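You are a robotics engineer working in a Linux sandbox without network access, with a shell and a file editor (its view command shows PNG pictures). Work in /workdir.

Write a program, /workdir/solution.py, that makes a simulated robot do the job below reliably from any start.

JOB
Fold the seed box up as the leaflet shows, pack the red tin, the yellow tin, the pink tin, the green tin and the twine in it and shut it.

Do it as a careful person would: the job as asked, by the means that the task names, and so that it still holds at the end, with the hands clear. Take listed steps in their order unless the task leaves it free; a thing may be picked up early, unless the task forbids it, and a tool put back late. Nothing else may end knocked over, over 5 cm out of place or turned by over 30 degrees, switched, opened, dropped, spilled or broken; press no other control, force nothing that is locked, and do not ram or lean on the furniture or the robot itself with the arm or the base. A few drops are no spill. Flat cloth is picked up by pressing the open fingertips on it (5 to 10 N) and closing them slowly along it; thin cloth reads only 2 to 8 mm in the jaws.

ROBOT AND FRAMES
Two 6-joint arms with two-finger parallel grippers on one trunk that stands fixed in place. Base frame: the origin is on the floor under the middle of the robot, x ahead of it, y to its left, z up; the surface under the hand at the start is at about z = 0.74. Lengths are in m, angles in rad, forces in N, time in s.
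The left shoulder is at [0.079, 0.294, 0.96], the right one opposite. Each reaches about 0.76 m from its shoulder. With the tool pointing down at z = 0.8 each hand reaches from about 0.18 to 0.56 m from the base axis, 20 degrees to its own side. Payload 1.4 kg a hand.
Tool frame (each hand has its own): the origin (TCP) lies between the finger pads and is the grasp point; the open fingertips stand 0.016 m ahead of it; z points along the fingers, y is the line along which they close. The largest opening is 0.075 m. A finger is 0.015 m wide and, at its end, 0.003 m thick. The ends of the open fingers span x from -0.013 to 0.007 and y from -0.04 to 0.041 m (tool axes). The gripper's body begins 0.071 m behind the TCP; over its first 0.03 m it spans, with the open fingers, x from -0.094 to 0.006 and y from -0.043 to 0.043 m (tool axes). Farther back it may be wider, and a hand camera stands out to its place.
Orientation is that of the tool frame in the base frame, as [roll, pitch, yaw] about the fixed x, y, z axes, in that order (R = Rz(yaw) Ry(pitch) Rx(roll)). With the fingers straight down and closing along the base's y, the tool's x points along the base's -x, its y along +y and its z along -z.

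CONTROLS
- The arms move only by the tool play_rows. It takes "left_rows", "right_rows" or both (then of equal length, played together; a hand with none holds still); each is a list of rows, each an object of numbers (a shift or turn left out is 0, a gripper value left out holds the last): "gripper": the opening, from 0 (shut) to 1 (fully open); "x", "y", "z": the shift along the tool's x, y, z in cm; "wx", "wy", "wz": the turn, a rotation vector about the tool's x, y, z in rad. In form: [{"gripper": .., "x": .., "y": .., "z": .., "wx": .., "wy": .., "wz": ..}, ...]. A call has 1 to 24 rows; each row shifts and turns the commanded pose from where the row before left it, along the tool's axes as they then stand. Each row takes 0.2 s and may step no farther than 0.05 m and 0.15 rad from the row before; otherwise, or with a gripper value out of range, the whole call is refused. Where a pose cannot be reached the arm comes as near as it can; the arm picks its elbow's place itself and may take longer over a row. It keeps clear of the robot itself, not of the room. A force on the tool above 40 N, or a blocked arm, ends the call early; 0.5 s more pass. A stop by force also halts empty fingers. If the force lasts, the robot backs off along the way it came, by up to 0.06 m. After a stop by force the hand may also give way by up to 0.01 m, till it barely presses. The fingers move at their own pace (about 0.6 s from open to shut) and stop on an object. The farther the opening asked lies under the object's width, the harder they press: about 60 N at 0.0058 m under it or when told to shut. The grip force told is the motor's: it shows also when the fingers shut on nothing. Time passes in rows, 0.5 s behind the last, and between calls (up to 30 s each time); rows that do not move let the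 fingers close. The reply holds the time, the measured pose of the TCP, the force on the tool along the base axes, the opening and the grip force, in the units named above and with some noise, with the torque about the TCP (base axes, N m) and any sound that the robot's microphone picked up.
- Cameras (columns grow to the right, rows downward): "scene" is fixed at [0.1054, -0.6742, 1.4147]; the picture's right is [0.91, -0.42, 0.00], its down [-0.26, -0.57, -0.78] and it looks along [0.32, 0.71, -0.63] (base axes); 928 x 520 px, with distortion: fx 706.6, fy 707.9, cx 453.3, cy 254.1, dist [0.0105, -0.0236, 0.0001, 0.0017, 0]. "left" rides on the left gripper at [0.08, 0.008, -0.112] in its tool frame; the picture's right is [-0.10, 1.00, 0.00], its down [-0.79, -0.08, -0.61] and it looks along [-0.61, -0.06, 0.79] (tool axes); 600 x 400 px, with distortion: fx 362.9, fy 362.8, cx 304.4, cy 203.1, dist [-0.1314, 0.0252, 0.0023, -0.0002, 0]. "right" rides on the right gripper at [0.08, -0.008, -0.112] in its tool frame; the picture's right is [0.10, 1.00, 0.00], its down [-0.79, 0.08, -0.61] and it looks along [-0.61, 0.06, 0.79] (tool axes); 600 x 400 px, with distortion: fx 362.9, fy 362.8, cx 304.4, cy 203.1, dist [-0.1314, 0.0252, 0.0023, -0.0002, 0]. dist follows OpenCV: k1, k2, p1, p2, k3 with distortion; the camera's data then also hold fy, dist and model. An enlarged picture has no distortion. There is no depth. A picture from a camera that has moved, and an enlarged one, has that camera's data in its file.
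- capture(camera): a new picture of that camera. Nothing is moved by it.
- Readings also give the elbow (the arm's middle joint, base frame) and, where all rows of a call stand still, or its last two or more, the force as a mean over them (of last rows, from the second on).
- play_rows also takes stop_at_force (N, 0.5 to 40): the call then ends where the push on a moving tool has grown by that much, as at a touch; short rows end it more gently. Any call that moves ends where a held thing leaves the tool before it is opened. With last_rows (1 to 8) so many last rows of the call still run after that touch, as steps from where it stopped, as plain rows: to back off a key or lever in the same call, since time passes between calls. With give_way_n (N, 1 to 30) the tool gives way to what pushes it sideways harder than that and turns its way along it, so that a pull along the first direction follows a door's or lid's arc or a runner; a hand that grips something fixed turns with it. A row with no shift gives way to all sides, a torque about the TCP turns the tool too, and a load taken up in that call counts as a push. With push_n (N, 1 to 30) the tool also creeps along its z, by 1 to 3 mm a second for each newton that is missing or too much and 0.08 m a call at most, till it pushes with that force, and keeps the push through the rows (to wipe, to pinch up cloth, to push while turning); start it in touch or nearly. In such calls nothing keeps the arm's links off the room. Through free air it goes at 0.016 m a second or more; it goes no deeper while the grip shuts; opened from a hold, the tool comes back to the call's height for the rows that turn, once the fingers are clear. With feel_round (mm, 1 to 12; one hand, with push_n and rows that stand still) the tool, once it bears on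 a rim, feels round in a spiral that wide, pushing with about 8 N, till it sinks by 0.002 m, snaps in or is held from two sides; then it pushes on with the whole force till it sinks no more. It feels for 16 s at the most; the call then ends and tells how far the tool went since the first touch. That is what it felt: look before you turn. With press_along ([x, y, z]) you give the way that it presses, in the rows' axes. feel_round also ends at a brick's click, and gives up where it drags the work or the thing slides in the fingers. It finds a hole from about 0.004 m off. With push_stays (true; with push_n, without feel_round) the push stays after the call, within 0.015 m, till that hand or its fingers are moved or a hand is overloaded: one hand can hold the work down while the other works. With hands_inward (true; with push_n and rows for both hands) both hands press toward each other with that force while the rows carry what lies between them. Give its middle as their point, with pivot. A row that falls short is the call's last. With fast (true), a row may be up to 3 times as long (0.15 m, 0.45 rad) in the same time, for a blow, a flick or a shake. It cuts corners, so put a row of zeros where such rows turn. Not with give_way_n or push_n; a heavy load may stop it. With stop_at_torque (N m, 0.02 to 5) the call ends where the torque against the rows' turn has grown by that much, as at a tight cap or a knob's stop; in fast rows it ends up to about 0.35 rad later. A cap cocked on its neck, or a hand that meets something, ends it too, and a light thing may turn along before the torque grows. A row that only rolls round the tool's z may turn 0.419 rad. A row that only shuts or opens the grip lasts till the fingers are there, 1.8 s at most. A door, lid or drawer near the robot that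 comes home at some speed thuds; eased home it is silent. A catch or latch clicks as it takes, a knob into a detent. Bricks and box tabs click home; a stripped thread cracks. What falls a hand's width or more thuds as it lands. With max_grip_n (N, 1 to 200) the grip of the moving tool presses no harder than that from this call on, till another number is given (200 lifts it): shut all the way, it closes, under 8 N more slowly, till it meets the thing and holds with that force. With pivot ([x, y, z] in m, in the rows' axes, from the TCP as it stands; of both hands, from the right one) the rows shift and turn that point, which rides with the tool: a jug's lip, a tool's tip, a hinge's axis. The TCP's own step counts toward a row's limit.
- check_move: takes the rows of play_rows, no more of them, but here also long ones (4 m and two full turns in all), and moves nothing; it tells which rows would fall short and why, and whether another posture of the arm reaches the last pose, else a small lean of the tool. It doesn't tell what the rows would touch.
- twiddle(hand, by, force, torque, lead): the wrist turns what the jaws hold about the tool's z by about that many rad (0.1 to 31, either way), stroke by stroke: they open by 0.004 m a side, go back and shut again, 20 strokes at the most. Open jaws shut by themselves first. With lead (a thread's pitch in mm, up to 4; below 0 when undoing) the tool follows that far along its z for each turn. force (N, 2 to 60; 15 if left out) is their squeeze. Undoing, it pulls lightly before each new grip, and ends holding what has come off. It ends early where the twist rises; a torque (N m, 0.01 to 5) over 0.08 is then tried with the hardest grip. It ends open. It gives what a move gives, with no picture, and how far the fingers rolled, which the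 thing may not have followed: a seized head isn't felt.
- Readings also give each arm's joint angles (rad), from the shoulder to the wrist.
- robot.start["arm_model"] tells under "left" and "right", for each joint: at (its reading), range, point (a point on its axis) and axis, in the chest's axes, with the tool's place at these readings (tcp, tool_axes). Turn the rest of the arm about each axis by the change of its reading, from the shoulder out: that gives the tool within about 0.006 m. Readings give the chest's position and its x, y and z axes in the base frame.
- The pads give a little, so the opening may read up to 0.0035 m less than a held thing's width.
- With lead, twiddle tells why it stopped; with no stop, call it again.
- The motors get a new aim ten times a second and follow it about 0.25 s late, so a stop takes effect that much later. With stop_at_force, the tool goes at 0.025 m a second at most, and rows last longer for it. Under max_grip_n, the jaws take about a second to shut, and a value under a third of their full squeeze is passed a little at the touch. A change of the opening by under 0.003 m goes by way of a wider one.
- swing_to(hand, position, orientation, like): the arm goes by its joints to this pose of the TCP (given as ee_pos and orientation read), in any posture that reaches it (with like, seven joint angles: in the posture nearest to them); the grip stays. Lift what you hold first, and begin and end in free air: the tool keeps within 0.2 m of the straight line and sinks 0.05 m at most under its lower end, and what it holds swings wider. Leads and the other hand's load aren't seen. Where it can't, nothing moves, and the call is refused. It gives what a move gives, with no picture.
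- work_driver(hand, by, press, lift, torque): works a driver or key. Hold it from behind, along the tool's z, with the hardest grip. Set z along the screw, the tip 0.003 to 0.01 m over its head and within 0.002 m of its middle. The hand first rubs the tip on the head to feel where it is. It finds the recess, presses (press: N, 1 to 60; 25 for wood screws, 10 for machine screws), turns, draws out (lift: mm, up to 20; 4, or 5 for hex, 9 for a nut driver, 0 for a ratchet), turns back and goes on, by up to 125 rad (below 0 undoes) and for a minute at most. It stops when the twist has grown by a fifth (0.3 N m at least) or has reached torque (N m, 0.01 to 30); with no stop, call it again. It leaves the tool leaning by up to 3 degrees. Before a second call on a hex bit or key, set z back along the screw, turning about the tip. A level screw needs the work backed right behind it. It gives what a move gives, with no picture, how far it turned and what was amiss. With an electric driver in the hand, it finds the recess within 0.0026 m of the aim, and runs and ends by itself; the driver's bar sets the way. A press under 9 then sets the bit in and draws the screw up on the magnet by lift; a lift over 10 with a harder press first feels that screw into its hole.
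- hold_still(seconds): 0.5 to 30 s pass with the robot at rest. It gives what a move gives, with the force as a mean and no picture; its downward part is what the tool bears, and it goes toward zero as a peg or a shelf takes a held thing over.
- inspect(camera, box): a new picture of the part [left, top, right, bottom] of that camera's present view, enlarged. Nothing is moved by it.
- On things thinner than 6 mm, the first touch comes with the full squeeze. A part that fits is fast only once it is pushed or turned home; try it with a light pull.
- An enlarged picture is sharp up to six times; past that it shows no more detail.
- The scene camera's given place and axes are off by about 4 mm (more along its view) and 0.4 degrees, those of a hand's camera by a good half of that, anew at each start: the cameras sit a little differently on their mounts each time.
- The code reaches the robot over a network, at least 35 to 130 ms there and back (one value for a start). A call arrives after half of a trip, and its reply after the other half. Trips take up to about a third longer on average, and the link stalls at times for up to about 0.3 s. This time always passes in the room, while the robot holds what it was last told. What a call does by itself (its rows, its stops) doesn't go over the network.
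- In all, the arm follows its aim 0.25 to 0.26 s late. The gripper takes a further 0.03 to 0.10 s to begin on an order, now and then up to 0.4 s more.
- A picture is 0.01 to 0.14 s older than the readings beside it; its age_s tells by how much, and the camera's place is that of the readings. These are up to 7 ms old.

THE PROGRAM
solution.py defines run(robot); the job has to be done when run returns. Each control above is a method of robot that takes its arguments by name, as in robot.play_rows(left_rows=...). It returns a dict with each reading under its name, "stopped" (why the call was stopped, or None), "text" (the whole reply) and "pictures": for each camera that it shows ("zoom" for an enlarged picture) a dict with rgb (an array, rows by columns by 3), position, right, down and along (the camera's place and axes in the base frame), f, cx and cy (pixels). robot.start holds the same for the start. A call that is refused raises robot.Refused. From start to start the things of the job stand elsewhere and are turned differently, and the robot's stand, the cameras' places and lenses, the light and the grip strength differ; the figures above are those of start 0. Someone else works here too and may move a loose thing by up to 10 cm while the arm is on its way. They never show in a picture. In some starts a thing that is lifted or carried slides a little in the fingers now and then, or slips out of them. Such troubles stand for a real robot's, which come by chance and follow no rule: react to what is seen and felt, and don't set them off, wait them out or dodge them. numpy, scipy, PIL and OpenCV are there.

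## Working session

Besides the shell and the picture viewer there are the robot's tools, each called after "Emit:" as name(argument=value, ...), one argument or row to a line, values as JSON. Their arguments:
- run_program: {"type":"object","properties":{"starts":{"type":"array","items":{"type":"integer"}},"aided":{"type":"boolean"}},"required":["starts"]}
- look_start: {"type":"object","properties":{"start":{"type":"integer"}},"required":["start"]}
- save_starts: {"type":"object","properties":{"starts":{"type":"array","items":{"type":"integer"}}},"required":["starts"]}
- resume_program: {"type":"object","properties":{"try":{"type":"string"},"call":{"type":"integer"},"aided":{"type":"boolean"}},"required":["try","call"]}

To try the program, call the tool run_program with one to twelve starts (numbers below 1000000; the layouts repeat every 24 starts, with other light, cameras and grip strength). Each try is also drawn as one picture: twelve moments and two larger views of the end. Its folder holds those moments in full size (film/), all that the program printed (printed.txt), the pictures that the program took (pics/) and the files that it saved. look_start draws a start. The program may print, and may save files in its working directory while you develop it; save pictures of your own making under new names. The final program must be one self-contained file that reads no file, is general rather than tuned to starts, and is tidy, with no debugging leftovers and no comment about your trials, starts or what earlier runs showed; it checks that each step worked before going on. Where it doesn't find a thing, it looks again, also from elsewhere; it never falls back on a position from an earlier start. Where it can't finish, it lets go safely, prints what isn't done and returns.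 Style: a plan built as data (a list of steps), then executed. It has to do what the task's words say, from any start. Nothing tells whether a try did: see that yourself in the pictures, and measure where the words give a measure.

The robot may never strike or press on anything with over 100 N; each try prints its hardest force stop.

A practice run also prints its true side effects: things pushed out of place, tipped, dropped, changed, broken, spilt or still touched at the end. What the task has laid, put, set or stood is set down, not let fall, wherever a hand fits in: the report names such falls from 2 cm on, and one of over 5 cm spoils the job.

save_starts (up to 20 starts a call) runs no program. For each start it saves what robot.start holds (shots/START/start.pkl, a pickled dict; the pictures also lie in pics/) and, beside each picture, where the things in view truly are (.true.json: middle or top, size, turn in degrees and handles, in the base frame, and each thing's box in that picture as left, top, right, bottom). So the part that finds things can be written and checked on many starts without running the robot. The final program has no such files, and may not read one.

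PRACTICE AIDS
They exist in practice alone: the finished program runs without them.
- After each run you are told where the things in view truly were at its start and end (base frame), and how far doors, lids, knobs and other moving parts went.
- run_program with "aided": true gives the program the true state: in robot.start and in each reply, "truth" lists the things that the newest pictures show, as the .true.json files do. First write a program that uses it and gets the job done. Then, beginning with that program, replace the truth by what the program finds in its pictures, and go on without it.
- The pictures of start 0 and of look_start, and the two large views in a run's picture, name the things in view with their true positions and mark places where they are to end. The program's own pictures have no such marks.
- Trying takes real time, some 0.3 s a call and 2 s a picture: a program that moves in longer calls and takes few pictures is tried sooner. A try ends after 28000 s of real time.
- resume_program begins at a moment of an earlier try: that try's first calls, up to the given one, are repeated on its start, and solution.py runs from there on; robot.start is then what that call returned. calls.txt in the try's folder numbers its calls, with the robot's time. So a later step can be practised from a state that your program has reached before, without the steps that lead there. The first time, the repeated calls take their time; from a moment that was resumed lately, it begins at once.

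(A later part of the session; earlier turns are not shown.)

```bash
cd /workdir; tail -c +26001 dev/job.py
```

```text
0]
        s, t = (1 if 'far' in name else -1), (1 if 'front' in name else -1)

        def key(stance, angle, height=0, **how):
            _, flip, pitch, lean = stance
            return on_wall(self.world.frames(**{name: angle, side: lean})[name], s, flip, pitch, 130 + height, t * 118, **how)
        options = []
        for stance in product(HANDS, (1, -1), (0, 15, -15, 30, -30), (82, 90)):
            keys = [key(stance, a, grip=10) for a in (60, 100, 152)] + [key(stance, a, h, grip=60) for a in (20, 90) for h in (0, 50)]
            options.append((abs(stance[2]) * 2e-4 + (stance[3] - 82) * 2e-4, stance[0], keys, stance))
        spots = [(u, v, (350 - np.hypot(u - 96 * s, v - 73 * t)) * 1e-5) for u in (-60, 0, 60) for v in (-250, -180, 160)]
        stance, hold = self.arrange(options, spots, [{}])
        hand, start, self.touched = stance[0], max(self.world.fold[name], 20), [side, name]
        self.open_to(hold.hand, 0)
        self.open_to(hand, 60)
        self.router.go(**{hold.hand: hold.key(self.world.box, 70).T, hand: key(stance, start, 50).T})
        self.look(hand)
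        self.pin(hold, 12)
        self.move(hand, key(stance, start, 30, speed=0.1), key(stance, start, speed=0.06))
        self.hands.settle([hand], within=0.003, tries=1)
        self.move(hand, key(stance, start, grip=0, rest=5), max_grip_n=15)
        self.move(hand, *[key(stance, a, speed=0.3) for a in np.linspace(start, 152, 9)[1:]])
        self.wait(6)
        if DEV: rep(self, hand)
        self.move(hand, *[key(stance, a, speed=0.3) for a in np.linspace(152, 90, 5)[1:]])
        self.move(hand, key(stance, 90, grip=30, rest=2), key(stance, 90, 50, speed=0.1), max_grip_n=200)
        self.look(hand, {side: self.world.fold[side], name: 88}, back=False)
        self.unpin()
        if self.world.fold[name] < 80:
            raise Trouble(f'the {name} does not stay in')

    def front(self):
        """Raises the front wall, and breaks the inner wall's crease with that wall in the jaws."""
        spots = [(u, v, abs(u) * 2e-5 + abs(v + 20) * 4e-5) for u in (-30, 0, 30) for v in (-50, -35, -20)]
        crease = self.get_at(self.creases('front', (0, 15, -15)), lambda c: c.approach() + [c.arc(20, 0), c.arc(45, 0), c.held(0, 90), c.held(98, 118)],
                             spots, [{'front': 90}])
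        hand = crease.hand
        for attempt in range(7):
            crease.follow(self.world)
            if crease.rest[2] > 20 and crease.rest[0] > 35:
                break
            if crease.rest[0] < 9:
                if attempt > 3:
                    raise Trouble('the front wall does not lift')
                if crease.height() < 6:
                    self.lift_edge(crease, 1.0)
                self.bend(crease, 45, 0.45)
                expected = {'front': 18, 'inner': crease.rest[2]}
            else:
                self.engage(crease, 18)
                self.move(hand, *[crease.arc(a, f, speed=0.06) for a, f in zip(np.linspace(crease.rest[0], 46, 4)[1:], (0.7, 1.4, 2))])
                (x, z), _, _ = crease.touch(crease.bent(46), 18)
                slope = crease.bent(46).sum() + 2
                self.move(hand, crease.outer(x, z, 20, slope - 88, (-2, 1), grip=20), crease.held(46, slope, -2, grip=0, rest=4), max_grip_n=50)
                self.move(hand, *[crease.held(*k, speed=0.06) for k in ((40, slope, 3), (30, 68, 4.5), (15, 70, 5), (0, 75, 6), (0, 90, 7))])
                self.move(hand, *[crease.held(*k, speed=0.08) for k in ((15, 80, 2), (38, 85, -1), (60, 97, -3), (80, 108, -4), (98, 118, -5))])
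                self.wait(2)
                self.move(hand, crease.held(80, 108, -2, speed=0.08), crease.held(58, 95, speed=0.08))
                self.move(hand, crease.held(58, 95, grip=65, rest=2), crease.middle(45, 125, 65, -10, speed=0.1), max_grip_n=200)
                expected = {'front': 50, 'inner': 36}
            self.look(hand, expected)
        else:
            raise Trouble('the front wall does not rise')
        self.unpin()

    def roll(self):
        """Rolls the inner wall over the ears, pinches it to the front wall and presses it down till its tabs click."""
        def behind(c, share, **how):
            angles = c.rest + share * ((90, 6, max(56, c.rest[1:].sum())) - c.rest)
            place = c.touch(angles, 12)[0] + [3 - 2 * share, 0]
            return c.inner(*place, 65, -20, 4.5 * share * direction(angles.sum() + 90), grip=65, **how)

        def approach(c):
            x, z = c.touch(c.rest)[0]
            if curled:
                return [c.outer(62, 75, 75, -20, grip=75), c.outer(50, 30, 75, -20, speed=0.1)]
            return [c.inner(x + 20, z + 25, 65, -20, grip=65), c.inner(x + 12, z - 12, 65, -20, speed=0.1)]

        def upright(c):
            if curled:
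                keys = [c.outer(*45 * direction(a - 2), 75, -20, (-f, 0), speed=0.06) for a, f in zip(np.linspace(c.rest[0], 90, 5), (0, 1, 2, 3, 4))]
                return keys + [c.outer(1.5, 45, 50, -20, (-4, 0), grip=50, rest=2)]
            return [behind(c, share, speed=0.06) for share in np.linspace(0, 1, 5)]
        curled = self.world.fold['top'] + self.world.fold['inner'] > 80
        if self.world.fold['front'] > 84 and self.world.fold['inner'] > 75:
            return
        creases = [c for flip in (1, -1) for c in self.creases('front', (-55 * flip, -40 * flip), (0,), (flip,))]
        spots = [(u, v, abs(u) * 2e-5 + abs(v + 20) * 4e-5) for u in (-30, 0, 30) for v in (-50, -35, -20)]
        crease = self.get_at(creases, lambda c: approach(c) + [c.roll(s, 0) for s in (150, 200, 270)] + [c.palm(0), c.middle(-3.5, 75)], spots, [{'front': 90}], 10)
        crease.follow(self.world)
        hand, arm = crease.hand, self.hands[crease.hand]
        self.move(hand, *approach(crease))
        self.hands.settle([hand], within=0.003, tries=1)
        self.move(hand, *upright(crease))
        slope, force = 185 if curled else 152, 7
        for _ in range(16):
            self.move(hand, crease.roll(slope + 18, force, speed=0.05, rest=1), max_grip_n=50, loose=True)
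            x, z = crease.fingertip(arm)
            slope, force = np.degrees(np.arctan2(z - 57, x + 3)) % 360, np.clip(-arm.needed()[2] + 1, 7, 19)
            if slope > 213:
                break
        else:
            raise Trouble('the inner wall does not go over the ears')
        keys = [crease.roll(s, 14, speed=0.1, rest=rest) for s, rest in ((245, 0), (258, 0), (270, 10))]
        for key in keys:
            key.grip = 0
        self.hands.heard = ''
        self.move(hand, *keys, loose=True)
        for _ in range(5):
            if self.seat(crease):
                break
        self.move(hand, crease.palm(26, grip=18, rest=4), max_grip_n=12, loose=True)
        self.move(hand, crease.palm(3, grip=45, rest=2), crease.middle(-3.5, 75, speed=0.1), max_grip_n=200, loose=True)
        if 'click' not in self.hands.heard:
            self.world.fold.update(front=52, top=27, inner=70)
            raise Trouble('the tabs do not click into their slots')
        self.world.fold.update({name: 90 for name in PANELS if 'side' in name or name.endswith('ear')}, top=88)
        self.look(hand, {'front': 89, 'inner': 92}, back=False)
        self.unpin()
        if self.world.fold['front'] < 84 or self.world.fold['inner'] < 75:
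            raise Trouble('the front wall does not hold')

    def seat(self, crease):
        """Pinches the rolled wall flat, presses on its top and eases the pinch; tells whether the tabs have clicked."""
        move = partial(self.move, crease.hand, loose=True)
        move(crease.middle(-3.5, 17, 10, push=(0, -3), grip=0, speed=0.06, rest=6), max_grip_n=55)
        opening = 1000 * self.hands[crease.hand].width + 3
        move(crease.middle(1.5 - opening / 2, 17, opening, push=(0, -4), grip=opening, rest=3))
        move(crease.palm(4, speed=0.05, rest=1), crease.palm(10, rest=1), crease.palm(18, rest=1), crease.palm(26, rest=4))
        for squeeze in (35, 0) * 3:
            if 'click' in self.hands.heard:
                return True
            if squeeze:
                move(crease.palm(27, grip=0, rest=7), max_grip_n=squeeze)
            else:
                move(*[crease.palm(27, sway, grip=14, rest=2) for sway in (4, -4, 4, -4, 0)])
        if 'click' not in self.hands.heard:
            move(crease.palm(3, grip=14, rest=2))
        return 'click' in self.hands.heard

    def wing(self, name):
        sign = 1 if 'far' in name else -1
        spots = [(sign * u, v, abs(u - 30) * 2e-5 + abs(v + 215) * 5e-5) for u in (-20, 10, 40) for v in (-255, -240, -185, -165, -145)]
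        self.raise_panel(name, (-215, -200, -230), spots, 168, 87)

    def flap(self):
        """Lifts the lid by its flap, takes the flap in the jaws and lays the lid down again under it."""
        spots = [(u, v, abs(u) * 2e-5 + abs(v + 50) * 4e-5) for u in (-30, 0, 30) for v in (-50, -20, 10)]
        crease = self.get_at(self.creases('back', (0, 25, -25)), lambda c: c.approach() + [c.arc(20, 0), c.arc(50, 0), c.held(57, 65), c.held(9, 95), c.held(9, 122)],
                             spots, [{'back': 60}])
        hand = crease.hand
        for attempt in range(6):
            crease.follow(self.world)
            if crease.rest[2] > 50:
                break
            if crease.height() < 22:
                if attempt and crease.height() < 6:
                    self.lift_edge(crease, 1.0)
                self.bend(crease, 32, 0.25)
                expected = {'back': 4, 'lid': 4, 'flap': crease.rest[2]}
            else:
                self.engage(crease, 18)
                self.move(hand, *[crease.arc(a, f, speed=0.09) for a, f in zip(np.linspace(crease.rest[0], 50, 5)[1:], (0.3, 0.5, 0.7, 0.8))])
                (x, z), _, _ = crease.touch(crease.bent(50), 18)
                angle, slope = 50 + 0.74 * crease.bent(50)[1], crease.bent(50).sum()
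                self.move(hand, crease.outer(x, z, 20, slope - 90, (-1, 0.5), grip=20), crease.held(angle, slope, -1, grip=0, rest=4), max_grip_n=50)
                self.move(hand, *[crease.held(*k, speed=0.1) for k in ((50, 70, 0.5), (38, 75, 1), (26, 80, 1.5), (16, 88, 1.5), (10, 100, 2), (9, 122, 2))])
                self.wait(3)
                self.move(hand, *[crease.held(*k, speed=0.1) for k in ((14, 110, 1), (22, 92, 0))])
                key = crease.held(22, 92, grip=50, rest=2)
                self.move(hand, key, Key(pose(key.T[:3, :3], key.T[:3, 3] + 0.06 * UP), speed=0.1), max_grip_n=200)
                expected = {'back': 15, 'lid': 8, 'flap': 62}
            self.look(hand, expected)
        else:
            raise Trouble('the flap does not stay up')
        self.unpin()

    def grasp_room(self, hand, name, foot, bearing, pitch, opening):
        """The room (m) that a hand has when it comes down round a thing that stands at this foot."""
        arm, frames = self.hands[hand], self.world.frames()
        (q, reach), (_, above) = (arm.joints(grasp(foot, bearing, pitch, height).T) for height in (0, CARRY))
        if min(reach, above) < 0.03:
            return -1.0
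        centres, radii = shape = balls(arm, q, opening / 1000)
        others = np.array([place for other, place in self.world.feet().items() if other != name])
        beside, over = cdist(centres[:, :2], others[:, :2]) - 0.0215, centres[:, 2:] - others[:, 2] - 0.022
        goods = np.min(np.hypot(np.maximum(beside, 0), np.maximum(over, 0)) - radii[:, None])
        del frames['floor']
        return min(reach / 10, goods + 0.003, self.world.gap_to_room(shape, picking=True), self.world.gap_to_box(shape, frames) + 0.002)

    def plan_carry(self, name, spots, pitches):
        """The hand, its bearing and pitch at the thing and at its new place, and that place; None if there is no way."""
        foot, best = self.world.feet()[name], (0.0, None)

        def stance(hand, foot, pitch, opening):
            natural = np.degrees(np.arctan2(*(foot - SHOULDER[hand])[1::-1]))
            return max((min(self.grasp_room(hand, name, foot, natural + turn, pitch, opening), 0.008) - 1e-5 * abs(turn) - self.whim() / 3, natural + turn, pitch)
                       for turn in range(-90, 91, 15))
        for hand, pitch in product(HANDS, pitches):
            room, *take = stance(hand, foot, pitch, 60)
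            for rank, place in enumerate(spots):
                cost = 2e-4 * rank + 2e-5 * abs(pitch - 20)
                if room - cost > best[0]:
                    there, *put = stance(hand, apply(self.world.box, place), pitch, 44)
                    best = max(best, (min(room, there) - cost, (hand, take, put, place)), key=lambda b: b[0])
        if DEV: print('carry', name, round(1000 * best[0], 1), best[1] and f'{best[1][0]} {np.round(best[1][1])} {np.round(best[1][2])} {1000 * best[1][3][:2]}')
        return best[1] if best[0] > 0.003 else None

    def carry_over(self, hand, start, end):
        """Takes a held thing from over one place to over another, as low as the box allows; both are (foot, bearing, pitch)."""
        arm, frames, ways = self.hands[hand], self.world.frames(), []
        gate = apply(self.world.box, [0.15, 0.01, 0])
        for rise, feet in product((12, 30, 50, 70), ([start[0], end[0]], [start[0], gate, end[0]])):
            lengths = np.r_[0, np.cumsum(np.linalg.norm(np.diff(feet, axis=0), axis=1))]
            keys, room = [], 0.014
            for length in np.linspace(0, lengths[-1], 3 + int(lengths[-1] / 0.03))[1:]:
                foot = np.array([np.interp(length, lengths, part) for part in np.transpose(feet)])
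                height = CARRY + rise * min(1, length / 0.03, (lengths[-1] - length) / 0.03)
                keys.append(grasp(foot, np.interp(length, lengths[[0, -1]], (start[1], end[1])), start[2], height, speed=0.15))
                q, reach = arm.joints(keys[-1].T)
                hand_shape, thing = balls(arm, q, arm.width), (foot + height / 1000 * UP + TIN_RIM, 0.004)
                room = min(room, reach / 2, self.world.gap_to_box(hand_shape, frames), self.world.gap_to_box(thing, frames), self.world.gap_to_room(hand_shape))
            ways.append((room - 5e-5 * rise - 0.005 * lengths[-1], keys))
        if DEV: print('way', [round(1000 * w[0]) for w in ways])
        self.move(hand, *max(ways, key=lambda way: way[0])[1])

    def pick_up(self, hand, name, foot, *stance):
        self.router.go(**{hand: grasp(foot, *stance, CARRY).T})
        self.move(hand, grasp(foot, *stance, 45, grip=60, speed=0.08), grasp(foot, *stance, 24, speed=0.05))
        self.hands.settle([hand], within=0.0015, tries=2)
        self.move(hand, grasp(foot, *stance, 5, speed=0.04))
        self.hands.settle([hand], within=0.0015, tries=1)
        self.move(hand, grasp(foot, *stance, speed=0.02))
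        self.move(hand, grasp(foot, *stance, grip=0, rest=6), max_grip_n=40)
        if abs(self.hands[hand].width + 0.001 - GOODS[name][1]) > 0.004:
            raise Trouble(f'the {name} is not in the fingers')
        self.move(hand, grasp(foot, *stance, 15, speed=0.04), grasp(foot, *stance, CARRY, speed=0.08))

    def set_down(self, hand, foot, *stance):
        self.move(hand, grasp(foot, *stance, 28, speed=0.06))
        self.hands.settle([hand], within=0.002, tries=1)
        self.move(hand, grasp(foot, *stance, 6, speed=0.04), grasp(foot, *stance, -1, speed=0.02), grasp(foot, *stance, -1, push=(0, 0, -3), rest=2))
        self.move(hand, grasp(foot, *stance, -1, push=(0, 0, -1), grip=50, rest=3), grasp(foot, *stance, 25, speed=0.05),
                  grasp(foot, *stance, CARRY + 10, speed=0.1), grasp(foot, *stance, CARRY + 10, grip=75, rest=2), max_grip_n=200)

    def carry(self, name, hand, take, put, place):
        """Looks closely at a thing, picks it up and sets it down in the box; if the box has strayed, puts the thing back."""
        arm, before = self.hands[hand], self.world.feet()[name]
        self.open_to(hand, 75)
        self.router.go(**{other_hand(hand): None})
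        foot = self.world.goods[name] = self.eyes.sight(hand, name, before, take[0])
        self.world.packed.pop(name, None)
        if np.linalg.norm(foot - before) > 0.012:
            raise Moved(f'the {name} has shifted')
        target = apply(self.world.box, place)
        self.pick_up(hand, name, foot, *take)
        try:
            self.carry_over(hand, (foot, *take), (target, *put))
            self.hands.settle([hand], within=0.003, tries=1)
            fit = self.eyes.track(hand, [], False, most=1)
            if fit:
                self.eyes.accept(fit)
            else:
                self.look(other_hand(hand), back=False)
        except Trouble:
            here = np.r_[apply(arm.T, [0, 0, 0.008])[:2], foot[2]]
            if arm.width > 0.03 and self.hands.reading[hand + '_finger_force'] > 10:
                self.router.go(**{other_hand(hand): None})
                self.carry_over(hand, (here, *put), (foot, *take))
                self.set_down(hand, foot, *take)
            else:
                self.world.goods[name] = here
            raise
        target = self.world.goods[name] = apply(self.world.box, place)
        self.set_down(hand, target, *put)
        self.world.goods[name] = self.eyes.sight(hand, name, target, put[0])
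        place = apply(inverse(self.world.box), self.world.goods[name])
        if abs(place[0]) > 0.066 or not -0.048 < place[1] < 0.034:
            raise Trouble(f'the {name} is not well inside the box')
        self.world.packed[name] = place

    def pack(self, name):
        """Brings a thing to a free corner of the box, by way of its middle if need be; the last one stays there."""
        self.touched = []
        for _ in range(2):
            taken = np.array([place for other, place in self.world.packed.items() if other != name] + [np.ones(3)])
            corners = [place for place in CORNERS if cdist([place], taken).min() > 0.035]
            direct = corners and self.plan_carry(name, corners, (20, 28, 36, 12, 44))
            plan = direct or self.plan_carry(name, [MIDDLE], (20, 28, 36, 12, 44, 52))
            if not plan:
                raise Trouble(f'the hands cannot bring the {name} into the box')
            self.carry(name, *plan)
            if direct or not corners:
                break

    def shut(self):
        """One hand pushes the lid over and backs the box; the other straddles the lid's front edge and leads the flap in."""
        self.touched = ['back', 'lid', 'flap']
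        if self.world.shut():
            return
        rear, _ = self.arrange([(cost, c.hand, c.over_lid() + [c.behind_lid(*k) for k in LID_WAY[::2]], c)
                                for cost, c in self.creases('back', (0, 25, -25)) if c.hand == 'right'], [], [])
        fore, _ = self.arrange([(cost, c.hand, [c.on_rim(0), c.on_rim(70), c.astride(40, 62, 10, 30), c.astride(14, 108), c.flush(0)], c)
                                for cost, c in self.creases('front', (0, 25, -25)) if c.hand == 'left'], [], [])
        for hand in HANDS:
            self.open_to(hand, 0)
        self.router.go(left=fore.on_rim(70).T, right=rear.over_lid()[0].T)
        self.look('right')
        for crease in (rear, fore):
            crease.follow(self.world)
        self.swing_lid(rear, fore)
        self.tuck_flap(rear, fore)
        self.wait(5)
        self.look('left', {'back': 90, 'lid': 90}, back=False)
        if not self.world.shut():
            raise Trouble('the lid does not stay shut')

    def swing_lid(self, rear, fore):
        """Pins the front wall and pushes the lid over, low down, so that the back wall stands before the wings come in."""
        self.move('left', fore.on_rim(20, speed=0.1), fore.on_rim(6, speed=0.04))
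        self.hands.settle(['left'], within=0.002, tries=2)
        self.move('left', fore.on_rim(-1, speed=0.015), fore.on_rim(-1, 3, rest=1), fore.on_rim(-1, 6), fore.on_rim(-1, 12, rest=1))
        start = rear.rest[:2]
        self.move('right', *rear.over_lid(), *[rear.behind_lid(*start + s * ((56, 34) - start), 130, speed=0.08) for s in np.linspace(0, 1, 5)])
        push = np.array([-1, -0.5])
        for k in LID_WAY:
            self.move('right', rear.behind_lid(*k, push, speed=0.06), loose=True)
            push = np.clip(0.3 * push + 0.7 * rear.needed(self.hands['right']), (-6, -4), (0, 1.5))
        square = direction(240)
        self.move('right', rear.behind_lid(*LID_WAY[-1], np.clip(push @ square, 1, 4) * direction(255), rest=1), loose=True)
        self.move('left', fore.on_rim(-1, 5), fore.on_rim(0, rest=1), fore.on_rim(20, speed=0.08), fore.middle(70, 110, 0, -35), fore.astride(40, 62, 10, 50))
        self.world.fold['back'] = 90
        self.look('left', {'lid': 55, 'flap': self.world.fold['flap']})
        if self.world.fold['back'] + self.world.fold['lid'] < 120:
            raise Trouble('the lid has sprung back')
        for crease in (rear, fore):
            crease.follow(self.world)

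    def tuck_flap(self, rear, fore):
        """Holds the lid down with one finger, bends the flap in with the other, and presses the lid flush with the front wall."""
        move, left = partial(self.move, loose=True), self.hands['left']
        slope, flap = 90 - self.world.fold['lid'], self.world.fold['flap']
        (x, z), (c, s) = rear.fingertip(self.hands['right']), cos_sin(44)
        opening = np.clip((1.5 - x) / c, 30, 75)

        def backing(height, force, down=0, off=0, **how):
            return rear.outer(1.5 + off, height, opening, -44, (-force, -down), grip=opening, **how)
        move('right', backing(z - opening * s, 0.7, -self.hands['right'].push[2], rest=2))
        move('left', fore.astride(slope, flap, 10, 8, speed=0.08))
        self.hands.settle(['left'], within=0.002, tries=2)
        move('left', *[fore.astride(s, flap, 10, push=(0, -f), speed=0.04) for s, f in zip(np.linspace(slope, 26, 4), (0, 0.5, 1, 1.5))])
        move('right', backing(43, 1, speed=0.04, rest=1))
        snap(self, 0.16)
        for deepest in (108, 114, 120):
            down = 1.5
            for s, f, force in ((26, flap, 0), (25, 80, 0.8), (24, 95, 1.5), (23, deepest, 2.2), (19, deepest, 2.2), (14, deepest - 3, 2.2), (14, deepest - 3, 2.2)):
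                self.hands.move({'left': [fore.astride(s, f, push=(-force, -down), speed=0.03, rest=1)], 'right': [backing(43, force + 1)]}, loose=True)
                down = np.clip(0.3 - left.needed()[2], 1, down + 1.2)
                rep(self, 'left'); rep(self, 'right')
            if (left.tip - apply(left.goal, TIP))[2] < 0.0045:
                break
            self.hands.move({'left': [fore.astride(24, 95, push=(-1, -1), speed=0.04), fore.astride(26, flap, 6, push=(0, -1), rest=2)], 'right': [backing(43, 1)]}, loose=True)
        else:
            raise Trouble('the flap does not go in')
        snap(self, 0.16)
        self.hands.move({'left': [fore.astride(13, 92, 1, push=(0, -down), speed=0.06), fore.flush(12, down, 42, -12, speed=0.08), fore.flush(9, down, 40, rest=1)],
                         'right': [backing(43, 1.5)]}, loose=True)
        rep(self, 'left'); rep(self, 'right')
        for s, force in ((4, 4), (0, 6), (0, 9)):
            move('left', fore.flush(s, force, speed=0.04, rest=2))
        snap(self, 0.16)
        self.wait(4)
        self.hands.move({'left': [fore.flush(0, 3), fore.flush(0, rest=1), fore.middle(-22, 125, speed=0.06)],
                         'right': [backing(43, 0, rest=1), backing(50, 0, off=14), backing(110, 0, off=34)]}, loose=True)
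```

```bash
cd /workdir; cat dev/lg; F="== 1 " N=45 A=1 dev/lg 063 27 | cut -c1-170; F="== 13" N=30 A=1 dev/lg 063 25 | cut -c1-170
```

```text
#!/bin/bash
# lg RUN starts... (F=pattern to start from, N=lines, A=1 all lines)
r=$1; shift; for s in "$@"; do echo "## $s"; sed -n "/${F:-.}/,\$p" /workdir/runs/${r}_start$s/log.txt | if [ -z "$A" ]; then grep -v "^\[.*| $\|^look $"; else cat; fi | cut -c1-200 | head -${N:-90}; done
## 27
== 1 far side up
arrange 0.0116 ['left', 25, 1, 0] [40, -100]
  view 0  share 0.88 score 121 lead 192 doubt 2.1 {}
look v26 err -1 1 -0 | 
[127] R 40 -105 -1 e 0 -5 -3 w0.0/38 n 4 2 -18 | 
[130] L 157 25 -1 e 0 0 0 w75.1/0 n 0 0 -0 | 
[132] L 147 22 -3 e -1 -3 -2 w75.2/0 n -6 0 -4 | 
[133] L 107 23 -5 e -3 -2 -5 w74.6/0 n -6 0 -14 | 
level -1.1
[135] L 108 22 -4 e -3 -3 -4 w74.9/0 n -6 0 -15 | 
level -0.4
[136] L 110 22 -5 e -2 -3 -5 w64.4/4 n -6 1 -14 | 
[137] L 80 22 -2 e -2 -3 -4 w59.9/8 n -6 0 -15 | FS=1
[138] L 81 23 -2 e -6 -2 -4 w59.5/15 n -5 0 -15 | FS=6
[140] L 78 24 -4 e -9 0 -5 w58.2/8 n -5 0 -15 | FS=26
[141] L 87 25 0 e 0 0 -1 w57.8/0 n 0 0 -6 | FS=7
[143] L 159 28 40 e -1 3 -5 w74.9/0 n 0 0 1 | 
  view 0  share 0.90 score 124 lead 31 doubt 2.6 {'FS': 8}
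  view 1  share 0.93 score 306 lead 66 doubt 1.6 {'FS': 7}
look v28 err 1 1 -0 | 
[157] L 158 22 -0 e 1 -3 1 w74.9/0 n 0 0 -0 | 
[159] L 141 20 -3 e -7 -5 -2 w75.2/0 n -6 1 -4 | 
[161] L 123 31 12 e -18 6 -7 w75.2/1 n -7 0 1 | box 293 -14 7 tilt 1 FS=22
[162] L 123 29 25 e -9 4 -6 w75.2/0 n -5 0 2 | box 293 -15 7 tilt 6 back=6 FS=27 FBE=5 NBE=6
[163] L 101 29 40 e -9 3 -3 w75.2/1 n -4 0 1 | box 293 -14 7 tilt 1 back=1 FS=65 FBE=1 NBE=1
[164] L 80 27 43 e -6 2 -2 w75.2/0 n -3 0 -2 | box 293 -14 7 FS=90
[165] L 71 26 35 e 4 1 1 w75.2/1 n -3 0 -3 | FS=101
[166] L 68 25 30 e 6 0 0 w75.2/1 n -3 0 -3 | FS=109
[177] L 128 24 81 e 1 -1 -2 w74.9/0 n 0 0 1 | box 292 -14 7 FS=64
  view 0  share 0.94 score 162 lead 69 doubt 2.2 {'FS': 66}
  view 1  share 0.91 score 290 lead 155 doubt 1.4 {'FS': 63}
look v30 err -0 0 -0 | box 293 -14 7
TROUBLE [<1761 in side>, <1681 in raise_panel>, <1508 in look>] the box has shifted | 
  view 0  share 0.96 score 223 lead 104 doubt 2.2 {'FS': 66}
  view 1  share 0.97 score 413 lead 666 doubt 1.5 {'FS': 66}
look v32 err -0 1 -0 | 
place [360.  20.] 0.0 room 10 gain 33.8
  view 0  share 0.93 score 188 lead 201 doubt 2.1 {}
look v33 err 2 1 -0 | 
[217] L 103 33 38 e 7 -2 8 w39.8/0 n 0 0 -3 | box 289 -15 7 FS=47
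[221] L 92 37 25 e -4 2 -4 w0.2/30 n 0 0 1 | box 277 -19 9 FS=51
[223] L 160 66 19 e -12 7 -10 w0.2/30 n 1 -1 3 | box 333 -4 -1 FS=46
[227] L 98 34 81 e 2 -1 -3 w40.1/0 n 0 0 1 | box 353 0 -5 FS=51
  view 0  share 0.74 score 49 lead 49 doubt 2.1 {'FS': 51}
  view 1  share 0.93 score 332 lead 160 doubt 1.5 {'FS': 52}
## 25
== 13 lid flap up
arrange 0.0071 ['right', -25, -1, 30] [0, -50]
  view 0  share 0.87 score 79 lead 171 doubt 3.1 {}
look v76 err -0 1 -0 inner:93/90 | box 367 252 0
[869] L -2 -47 -1 e -2 3 -2 w0.2/44 n 0 -5 -19 | 
[874] R -23 -322 -0 e 2 1 1 w74.6/0 n 0 0 -1 | 
[875] R -26 -317 -1 e -1 -3 1 w74.7/0 n 1 7 -6 | 
[879] R -24 -277 122 e 1 -2 -5 w74.7/0 n -1 3 1 | flap=3 back=13 lid=22
[881] R -22 -229 161 e 3 14 -5 w56.3/0 n -1 0 3 | back=0
[886] R -22 -303 125 e 3 2 -2 w75.0/0 n -1 0 2 | flap=1
  view 0  share 0.91 score 121 lead 16 doubt 5.1 {'back': 1, 'lid': 7, 'flap': 24}
  view 1  share 0.89 score 253 lead 253 doubt 2.2 {'back': 0, 'lid': 7, 'flap': 23}
look v78 err -2 -3 -1 inner:93/90 | 
[902] R -25 -318 18 e 0 0 -3 w75.0/0 n -1 0 2 | box 367 251 0 lid=6
[903] R -24 -307 18 e 1 1 -3 w75.0/0 n -1 2 2 | 
[906] R -24 -162 192 e 1 1 -4 w35.7/0 n -1 0 1 | flap=3 back=12 lid=67
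TROUBLE [<1930 in flap>, <1511 in move>, <445 in move>] a pose is out of the right arm's reach | 
  view 0  share 0.65 score -27 lead 17 doubt 2.7 {'back': 22, 'lid': 0, 'flap': 3}
  view 1  share 0.56 score -184 lead 20 doubt 1.8 {'back': 31, 'lid': 6, 'flap': -1}
  view 2  share 0.59 score -224 lead 3 doubt 1.4 {'back': 13, 'lid': 21, 'flap': 6}
  view 0 wide share 0.85 score 173 lead 17 doubt 3.8 {np.str_('back'): 2, np.str_('lid'): 22, np.str_('flap'): 1}
  view 1 wide share 0.86 score 392 lead 392 doubt 2.2 {np.str_('back'): 1, np.str_('lid'): 24, np.str_('flap'): 5}
look v83 err 0 2 -0 | box 375 325 -1 flap=1 lid=25 back=-1
place [375. 250.] 0.0 room 10 gain 4.4
  view 0  share 0.94 score 169 lead 169 doubt 2.2 {}
look v84 err 0 1 1 | FBE=88
[987] L 93 4 30 e -4 4 1 w40.2/0 n 0 -1 -0 | 
[990] L 96 1 30 e -1 1 0 w2.5/52 n 0 0 -0 | box 372 325 0
[992] L 91 -76 30 e 2 2 1 w2.3/30 n 0 0 -0 | box 366 251 -1
[995] L 97 -1 81 e 0 -1 -3 w40.3/0 n 0 0 1 | 
```

```bash
cd /workdir; cat dev/eyes.py
```

```text
class Moved(Trouble):
    """A thing is not where it was."""


class Eyes:
    """Takes pictures with the hands' cameras and keeps the world up to date from them."""

    def __init__(self, robot, hands, world, router):
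        self.robot, self.hands, self.world, self.router = robot, hands, world, router
        self.lenses = {h: View(robot.start['pictures'][h]) for h in HANDS}
        self.mounts = {h: inverse(read_pose(h, robot.start)) @ self.lenses[h].T for h in HANDS}
        self.chance = np.random.default_rng(1)

    def outlook(self, hand, q):
        """What a hand's camera would have in view with the arm's joints at q."""
        arm, view = self.hands[hand], copy.copy(self.lenses[hand])
        view.posture = hand, q, arm.side.copy(), self.mounts[hand]
        view.T = camera_pose(*view.posture, arm.error)
        view.free = uncovered(view, [balls(a, q if a is arm else a.q, a.width) for a in self.hands.arm.values()])
        return view

    def picture(self, hand):
        reply = self.robot.capture(camera=hand)
        taken = View(reply['pictures'][hand])
        view = self.outlook(hand, solve_joints(hand, taken.T @ inverse(self.mounts[hand]))[0])
        view.rgb = taken.rgb
        if DEV: keep(self, view, reply)
        return view

    def viewpoint(self, hand, target, R, distance):
        """The joints with which the camera has the target in the free, upper half of its picture; None if there is no room."""
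        arm, partner = self.hands[hand], self.hands[other_hand(hand)]
        q, reach = arm.joints(pose(R, target - R @ apply(self.mounts[hand], distance * unit([0, -0.25, 1]))))
        if reach > 0.1 and self.router.gap(arm, q, self.world.frames(), balls(partner, partner.q, partner.width)) > 0.025:
            return q
        return None

    def viewpoints(self, hand, target, scatter, distances, count):
        """Viewpoints drawn by chance, half of them with the hand turned much as it is now."""
        found, draw = [], self.chance.uniform
        for n in range(12 * count):
            R = attitude(draw(-130, 130), draw(-25, 25), draw(-25, 25)) if n % 2 else from_rotvec(draw(-0.6, 0.6, 3)) @ self.hands[hand].T[:3, :3]
            q = self.viewpoint(hand, target + draw(-1, 1, 3) * scatter, R, draw(*distances)) if R[2, 2] < -0.7 else None
            if q is not None and forward(hand, q)[2, 3] > TABLE + 0.5 * distances[0]:
                found.append(q)
            if len(found) == count:
                break
        return found

    def go_to_first(self, hand, choices):
        """Takes the hand to the first of these joint places that a free way leads to, and leaves the other hand alone."""
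        for q in choices[:6]:
            way = self.router.way(hand, self.hands[hand].aim, q, self.hands[other_hand(hand)].q)
            if way:
                with suppress(Short):
                    self.hands.travel(hand, way)
                    return True
        return False

    def track(self, hand, unsure, wide, most=3):
        """The fit to as many pictures, each from where it tells most, as it takes to be sure; None if nothing fits."""
        tracker, arm, fit = Tracker(self.world, unsure), self.hands[hand], None
        for count in range(most):
            if count or wide or most > 1 and tracker.doubts([self.outlook(hand, arm.q)])[0] > 0.03:
                _, panels, corners = tracker.corners(tracker.box, tracker.angles)
                target = corners[panels == panels[-1]].mean(0) * 0.7 + corners[panels == 0].mean(0) * 0.3
                choices = self.viewpoints(hand, target, np.array([0.05, 0.05, 0]), (0.28, 0.36) if wide else (0.17, 0.3), 24)
                costs = tracker.doubts([self.outlook(hand, q) for q in choices]) * [1 + 0.1 * np.abs(q - arm.q).max() for q in choices]
                if not self.go_to_first(hand, [choices[k] for k in np.argsort(costs)]) and count:
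                    break
            tracker.add(self.picture(hand))
            fit, lead = tracker.fit(wide and tracker.box is self.world.box)
            if fit.share > 0.65:
                tracker.box, tracker.angles = fit.box, fit.angles
            doubt = tracker.doubts([None])[0]
            if DEV: print(f'  view {count} {"wide" * wide} share {fit.share:.2f} score {fit.score:.0f} lead {lead:.0f} doubt {1000 * doubt:.1f}', {short(n): round(fit.angles[NAMES.index(n)]) for n in unsure})
            if fit.share > 0.8 and lead > 8 and doubt < 0.003 and count >= bool(unsure):
                break
        return fit if fit.share > 0.72 and fit.score > 0 and doubt < 0.008 else None

    def accept(self, fit):
        change = inverse(self.world.box) @ fit.box
        self.world.box, self.world.fold = fit.box, dict(zip(NAMES, fit.angles))
        if DEV: report_look(self)
        if np.linalg.norm(change[:2, 3]) > 0.015 or abs(yaw_of(change)) > 0.1:
            raise Moved('the box has shifted')

    def look(self, hand, expected=None, back=True):
        """Finds the box's place, and the angles of the panels that are expected to have changed."""
        arm, unsure = self.hands[hand], list(expected or ())
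        self.world.fold.update(expected or {})
        home, fits = arm.aim - PLAY * arm.side, []
        for wide in (False, True, True):
            fits += filter(None, [self.track(hand, unsure, wide)])
            if any(fit.share > 0.8 for fit in fits):
                break
            carriers = CARRIES[:, [NAMES.index(name) for name in unsure]].any(1)
            unsure = [name for name in np.array(NAMES)[carriers] if name not in ('floor', 'top')]
        if not fits:
            raise Trouble('the box does not look as expected')
        self.accept(max(fits, key=lambda fit: fit.share))
        if back and np.abs(arm.aim - home).max() > 0.02 and not self.go_to_first(hand, [home]):
            raise Trouble('no free way back to the work')

    def first_look(self, hand, x, y, yaw):
        """The flat blank's place as one picture from above shows it, or None."""
        self.router.go(**{hand: at_tip(attitude(yaw, -12), [x, y, 0.97]), other_hand(hand): None})
        view = self.picture(hand)
        box = search_blank(view)
        placed = place_camera(view, box)
        return placed and view.T @ inverse(placed[0])

    def spread_viewpoints(self, hand, count):
        """Views of the blank in postures as unlike each other as the arm allows."""
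        found, draw = [], self.chance.uniform
        for _ in range(600):
            target = apply(self.world.box, [draw(-0.06, 0.06), draw(-0.2, 0.1), 0])
            q = self.viewpoint(hand, target, attitude(draw(-130, 130), draw(-25, 20), draw(-25, 25)), draw(0.22, 0.3))
            if q is not None and forward(hand, q)[2, 3] > TABLE + 0.13 and solve_joints(hand, forward(hand, q))[1] > 0.17:
                found.append(q)
        chosen = found[:1]
        while len(chosen) < min(count, len(found)):
            chosen.append(max(found, key=lambda q: min(np.linalg.norm((q - c) * [2, 2, 2, 1.5, 1.5, 0.6]) for c in chosen)))
        return sorted(chosen, key=lambda q: q[5])

    def overview(self, hand, x, y, turn=0):
        """A picture of a place of the table from high above, or None where the hand cannot get there."""
        bearing = np.degrees(np.arctan2(y - SHOULDER[hand][1], x - SHOULDER[hand][0])) + turn
        choices = [self.viewpoint(hand, np.array([x, y, TABLE]), attitude(bearing, pitch), distance)
                   for distance, pitch in product((0.34, 0.3, 0.26), (-10, 0, 10, 20, 30, 45))]
        if self.go_to_first(hand, [q for q in choices if q is not None and forward(hand, q)[2, 3] > TABLE + 0.14]):
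            return self.picture(hand)
        return None

    def survey(self):
        """Finds the flat blank, learns from pictures of it how the arms differ from their readings, and maps the table."""
        for place in (('left', 0.28, 0.1, 0), ('right', 0.28, -0.05, 0), ('left', 0.3, 0.25, 0), ('left', 0.35, 0.1, -60), ('right', 0.35, 0, 60)):
            first = self.first_look(*place)
            if first is not None:
                break
        else:
            raise Trouble('the flat box was not found')
        box = self.world.box = box_frame(*first[:2, 3], yaw_of(first))
        views, around = [], {'left': ((0.66, 0.05), (0.66, 0.28), (0.45, 0.45)), 'right': ((0.66, 0.0), (0.64, -0.2), (0.42, -0.3))}
        for hand in HANDS[::-1]:
            self.router.go(**{other_hand(hand): None})
            views += [self.picture(hand) for q in self.spread_viewpoints(hand, 9) if self.go_to_first(hand, [q])]
            views += filter(None, [self.overview(hand, *spot) for spot in around[hand]])
        last = self.first_look(*place)
        if last is None or np.linalg.norm((last - first)[:2, 3]) > 0.005 or abs(yaw_of(last) - yaw_of(first)) > 0.03:
            raise Moved('the flat box has shifted')
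        shots = [(view.posture, *placed) for view in views for placed in [place_camera(view, box)] if placed]
        if min(sum(shot[0][0] == hand for shot in shots) for hand in HANDS) < 5:
            raise Trouble('too few pictures show the flat box')
        errors, self.world.box = calibrate(shots, box)
        for hand in HANDS:
            self.hands[hand].error = errors[hand]
        for view in views:
            view.T = camera_pose(*view.posture, errors[view.posture[0]])
        for name in GOODS:
            sightings = list(filter(None, [spot(view, name, (0.6, 0.03, SHELF), 0.36) for view in views[9:]]))
            self.world.goods[name] = max(sightings, key=lambda s: s[1])[0] if sightings else self.search(name)
        self.world.furnish(clutter_heights(bare_table(views, self.world.box), np.array(list(self.world.goods.values()))))
        if DEV: report_survey(self, len(shots))

    def sight(self, hand, name, foot, bearing):
        """Where a thing stands, by a close look at the place where it should be, or else by a search."""
        choices = [self.viewpoint(hand, foot + 0.02 * UP, attitude(bearing, pitch), distance)
                   for pitch, distance in product((8, 18, 28), (0.21, 0.25, 0.3))]
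        seen = self.go_to_first(hand, [q for q in choices if q is not None]) and spot(self.picture(hand), name, foot, 0.03)
        if DEV: report_good(self, name, seen or None)
        return seen[0] if seen else self.search(name, foot)

    def search(self, name, around=None):
        """Looks for a thing from above: where it was, then all over the table."""
        box = self.world.box[:2, 3]
        places = [(0.6, 0.15), (0.6, -0.1), box, (0.45, 0.3), (0.45, -0.2), (0.25, 0.2), (0.25, -0.1), (0.7, 0.3), (0.7, -0.2)]
        for n, (x, y) in enumerate(([] if around is None else [around[:2]] * 3) + places):
            hand = 'right' if y < 0 else 'left'
            self.router.go(**{other_hand(hand): None})
            view = self.overview(hand, x, y, (0, 35, -35)[n % 3])
            seen = view and spot(view, name, (x, y, SHELF), 0.3)
            if seen:
                return seen[0]
        raise Trouble(f'the {name} was not found')
```

```bash
cd /workdir; F="== 1 " N=130 A=1 dev/lg 063 27 | tail -n +44 | grep -v "view " | cut -c1-150 | head -50; F="== 13" N=60 A=1 dev/lg 063 25 | tail -n +30 | cut -c1-170 | head -12
```

```text
[227] L 98 34 81 e 2 -1 -3 w40.1/0 n 0 0 1 | box 353 0 -5 FS=51
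look v35 err 1 1 0 | 
TROUBLE [<1711 in recover>, <1729 in place>, <1756 in drag>] the box has shifted | 
look v37 err 1 2 0 | 
place [370.  20.] -9.0 room 9 gain 13.7
look v38 err 2 2 1 | 
[260] L 96 35 32 e -1 0 3 w40.2/0 n 0 0 -1 | 
[264] L 98 34 29 e 2 -1 -0 w0.0/30 n 0 0 0 | box 354 0 -5
[266] L 114 59 27 e 1 1 -3 w0.0/30 n 0 0 1 | box 355 0 -5
[269] L 97 35 83 e 1 0 -2 w39.8/0 n 0 0 1 | box 368 0 -7
look v40 err 0 1 -0 | 
TROUBLE [<1711 in recover>, <1729 in place>, <1756 in drag>] the box has shifted | 
look v42 err 0 2 -0 | 
place [385. 110.] 12.0 room 0 gain 17.6
look v43 err 0 3 -0 | 
[304] L 96 0 31 e 0 0 2 w40.3/0 n 0 0 -1 | box 369 0 -8
[305] L 97 0 31 e 0 0 1 w0.1/30 n 0 0 -0 | 
[308] L 91 152 28 e -1 0 -2 w0.1/30 n 0 0 1 | 
[310] L 96 1 83 e 0 1 -1 w40.0/0 n 0 0 0 | 
look v48 err 0 3 1 | 
TROUBLE [<1711 in recover>, <1729 in place>, <1756 in drag>] the box has shifted | 
look v50 err 1 2 0 | 
place [360.  50.] 3.0 room 9 gain 14.2
look v51 err 1 2 1 | 
[363] L 96 0 31 e -1 0 2 w40.0/0 n 0 0 -1 | box 370 0 -8 FS=50
[365] L 96 2 30 e -1 2 1 w0.1/30 n 0 0 -0 | FS=51
[367] L 78 75 28 e -1 0 -2 w0.1/30 n 0 0 1 | 
[371] L 97 0 86 e 1 0 2 w40.1/0 n 0 0 -1 | 
look v56 err 2 3 1 | 
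TROUBLE [<1711 in recover>, <1729 in place>, <1756 in drag>] the box has shifted | 
look v58 err 1 2 0 | 
place [360.  50.] 3.0 room 9 gain 14.0
look v59 err 1 3 0 | 
[423] L 96 36 32 e -1 1 2 w40.1/0 n 0 0 -1 | FS=49
[426] L 97 35 30 e 0 0 1 w0.2/8 n 0 0 -0 | box 371 -1 -8 FS=51
[427] L 69 108 26 e -1 0 -4 w0.2/8 n 0 0 1 | 
[431] L 98 35 87 e 2 0 2 w40.1/0 n 0 0 -1 | 
look v64 err 1 4 0 | 
TROUBLE [<1711 in recover>, <1729 in place>, <1756 in drag>] the box has shifted | 
look v66 err 0 2 0 | 
place [385.  20.] -9.0 room 10 gain 13.9
look v67 err 2 2 0 | 
[488] R 95 1 32 e -1 1 3 w40.1/0 n 0 0 -1 | box 373 -1 -8 FS=48
[492] R 96 0 30 e -1 0 0 w0.0/24 n 0 0 -0 | box 374 -1 -9 FS=51
[494] R 107 28 25 e 0 -3 -4 w0.0/24 n 0 0 1 | 
[497] R 96 -2 82 e -1 -2 -2 w40.0/0 n 0 0 0 | box 389 -1 -11
look v69 err 0 1 0 | 
TROUBLE [<1711 in recover>, <1729 in place>, <1756 in drag>] the box has shifted | 
look v71 err 0 2 0 | 
place [360.  50.] 3.0 room 9 gain 15.6
[992] L 91 -76 30 e 2 2 1 w2.3/30 n 0 0 -0 | box 366 251 -1
[995] L 97 -1 81 e 0 -1 -3 w40.3/0 n 0 0 1 | 
  view 0  share 0.93 score 158 lead 67 doubt 2.5 {'FS': 87}
  view 1  share 0.92 score 269 lead 17 doubt 1.6 {'FS': 88}
look v86 err 1 0 0 FFE:93/90 | 
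TROUBLE [<1913 in flap>, <1660 in get_at>, <1570 in arrange>] the hands cannot get at the box where it lies | 
  view 0  share 0.89 score 43 lead 7 doubt 8.6 {'FS': 85}
  view 1  share 0.93 score 203 lead 36 doubt 2.0 {'FS': 92}
look v88 err 1 1 1 | 
place [375. 250.] 0.0 room 10 gain 0.1
TROUBLE [<1913 in flap>, <1660 in get_at>, <1570 in arrange>] the hands cannot get at the box where it lies | 
  view 0  share 0.89 score 41 lead 10 doubt 9.3 {'FS': 86}
```

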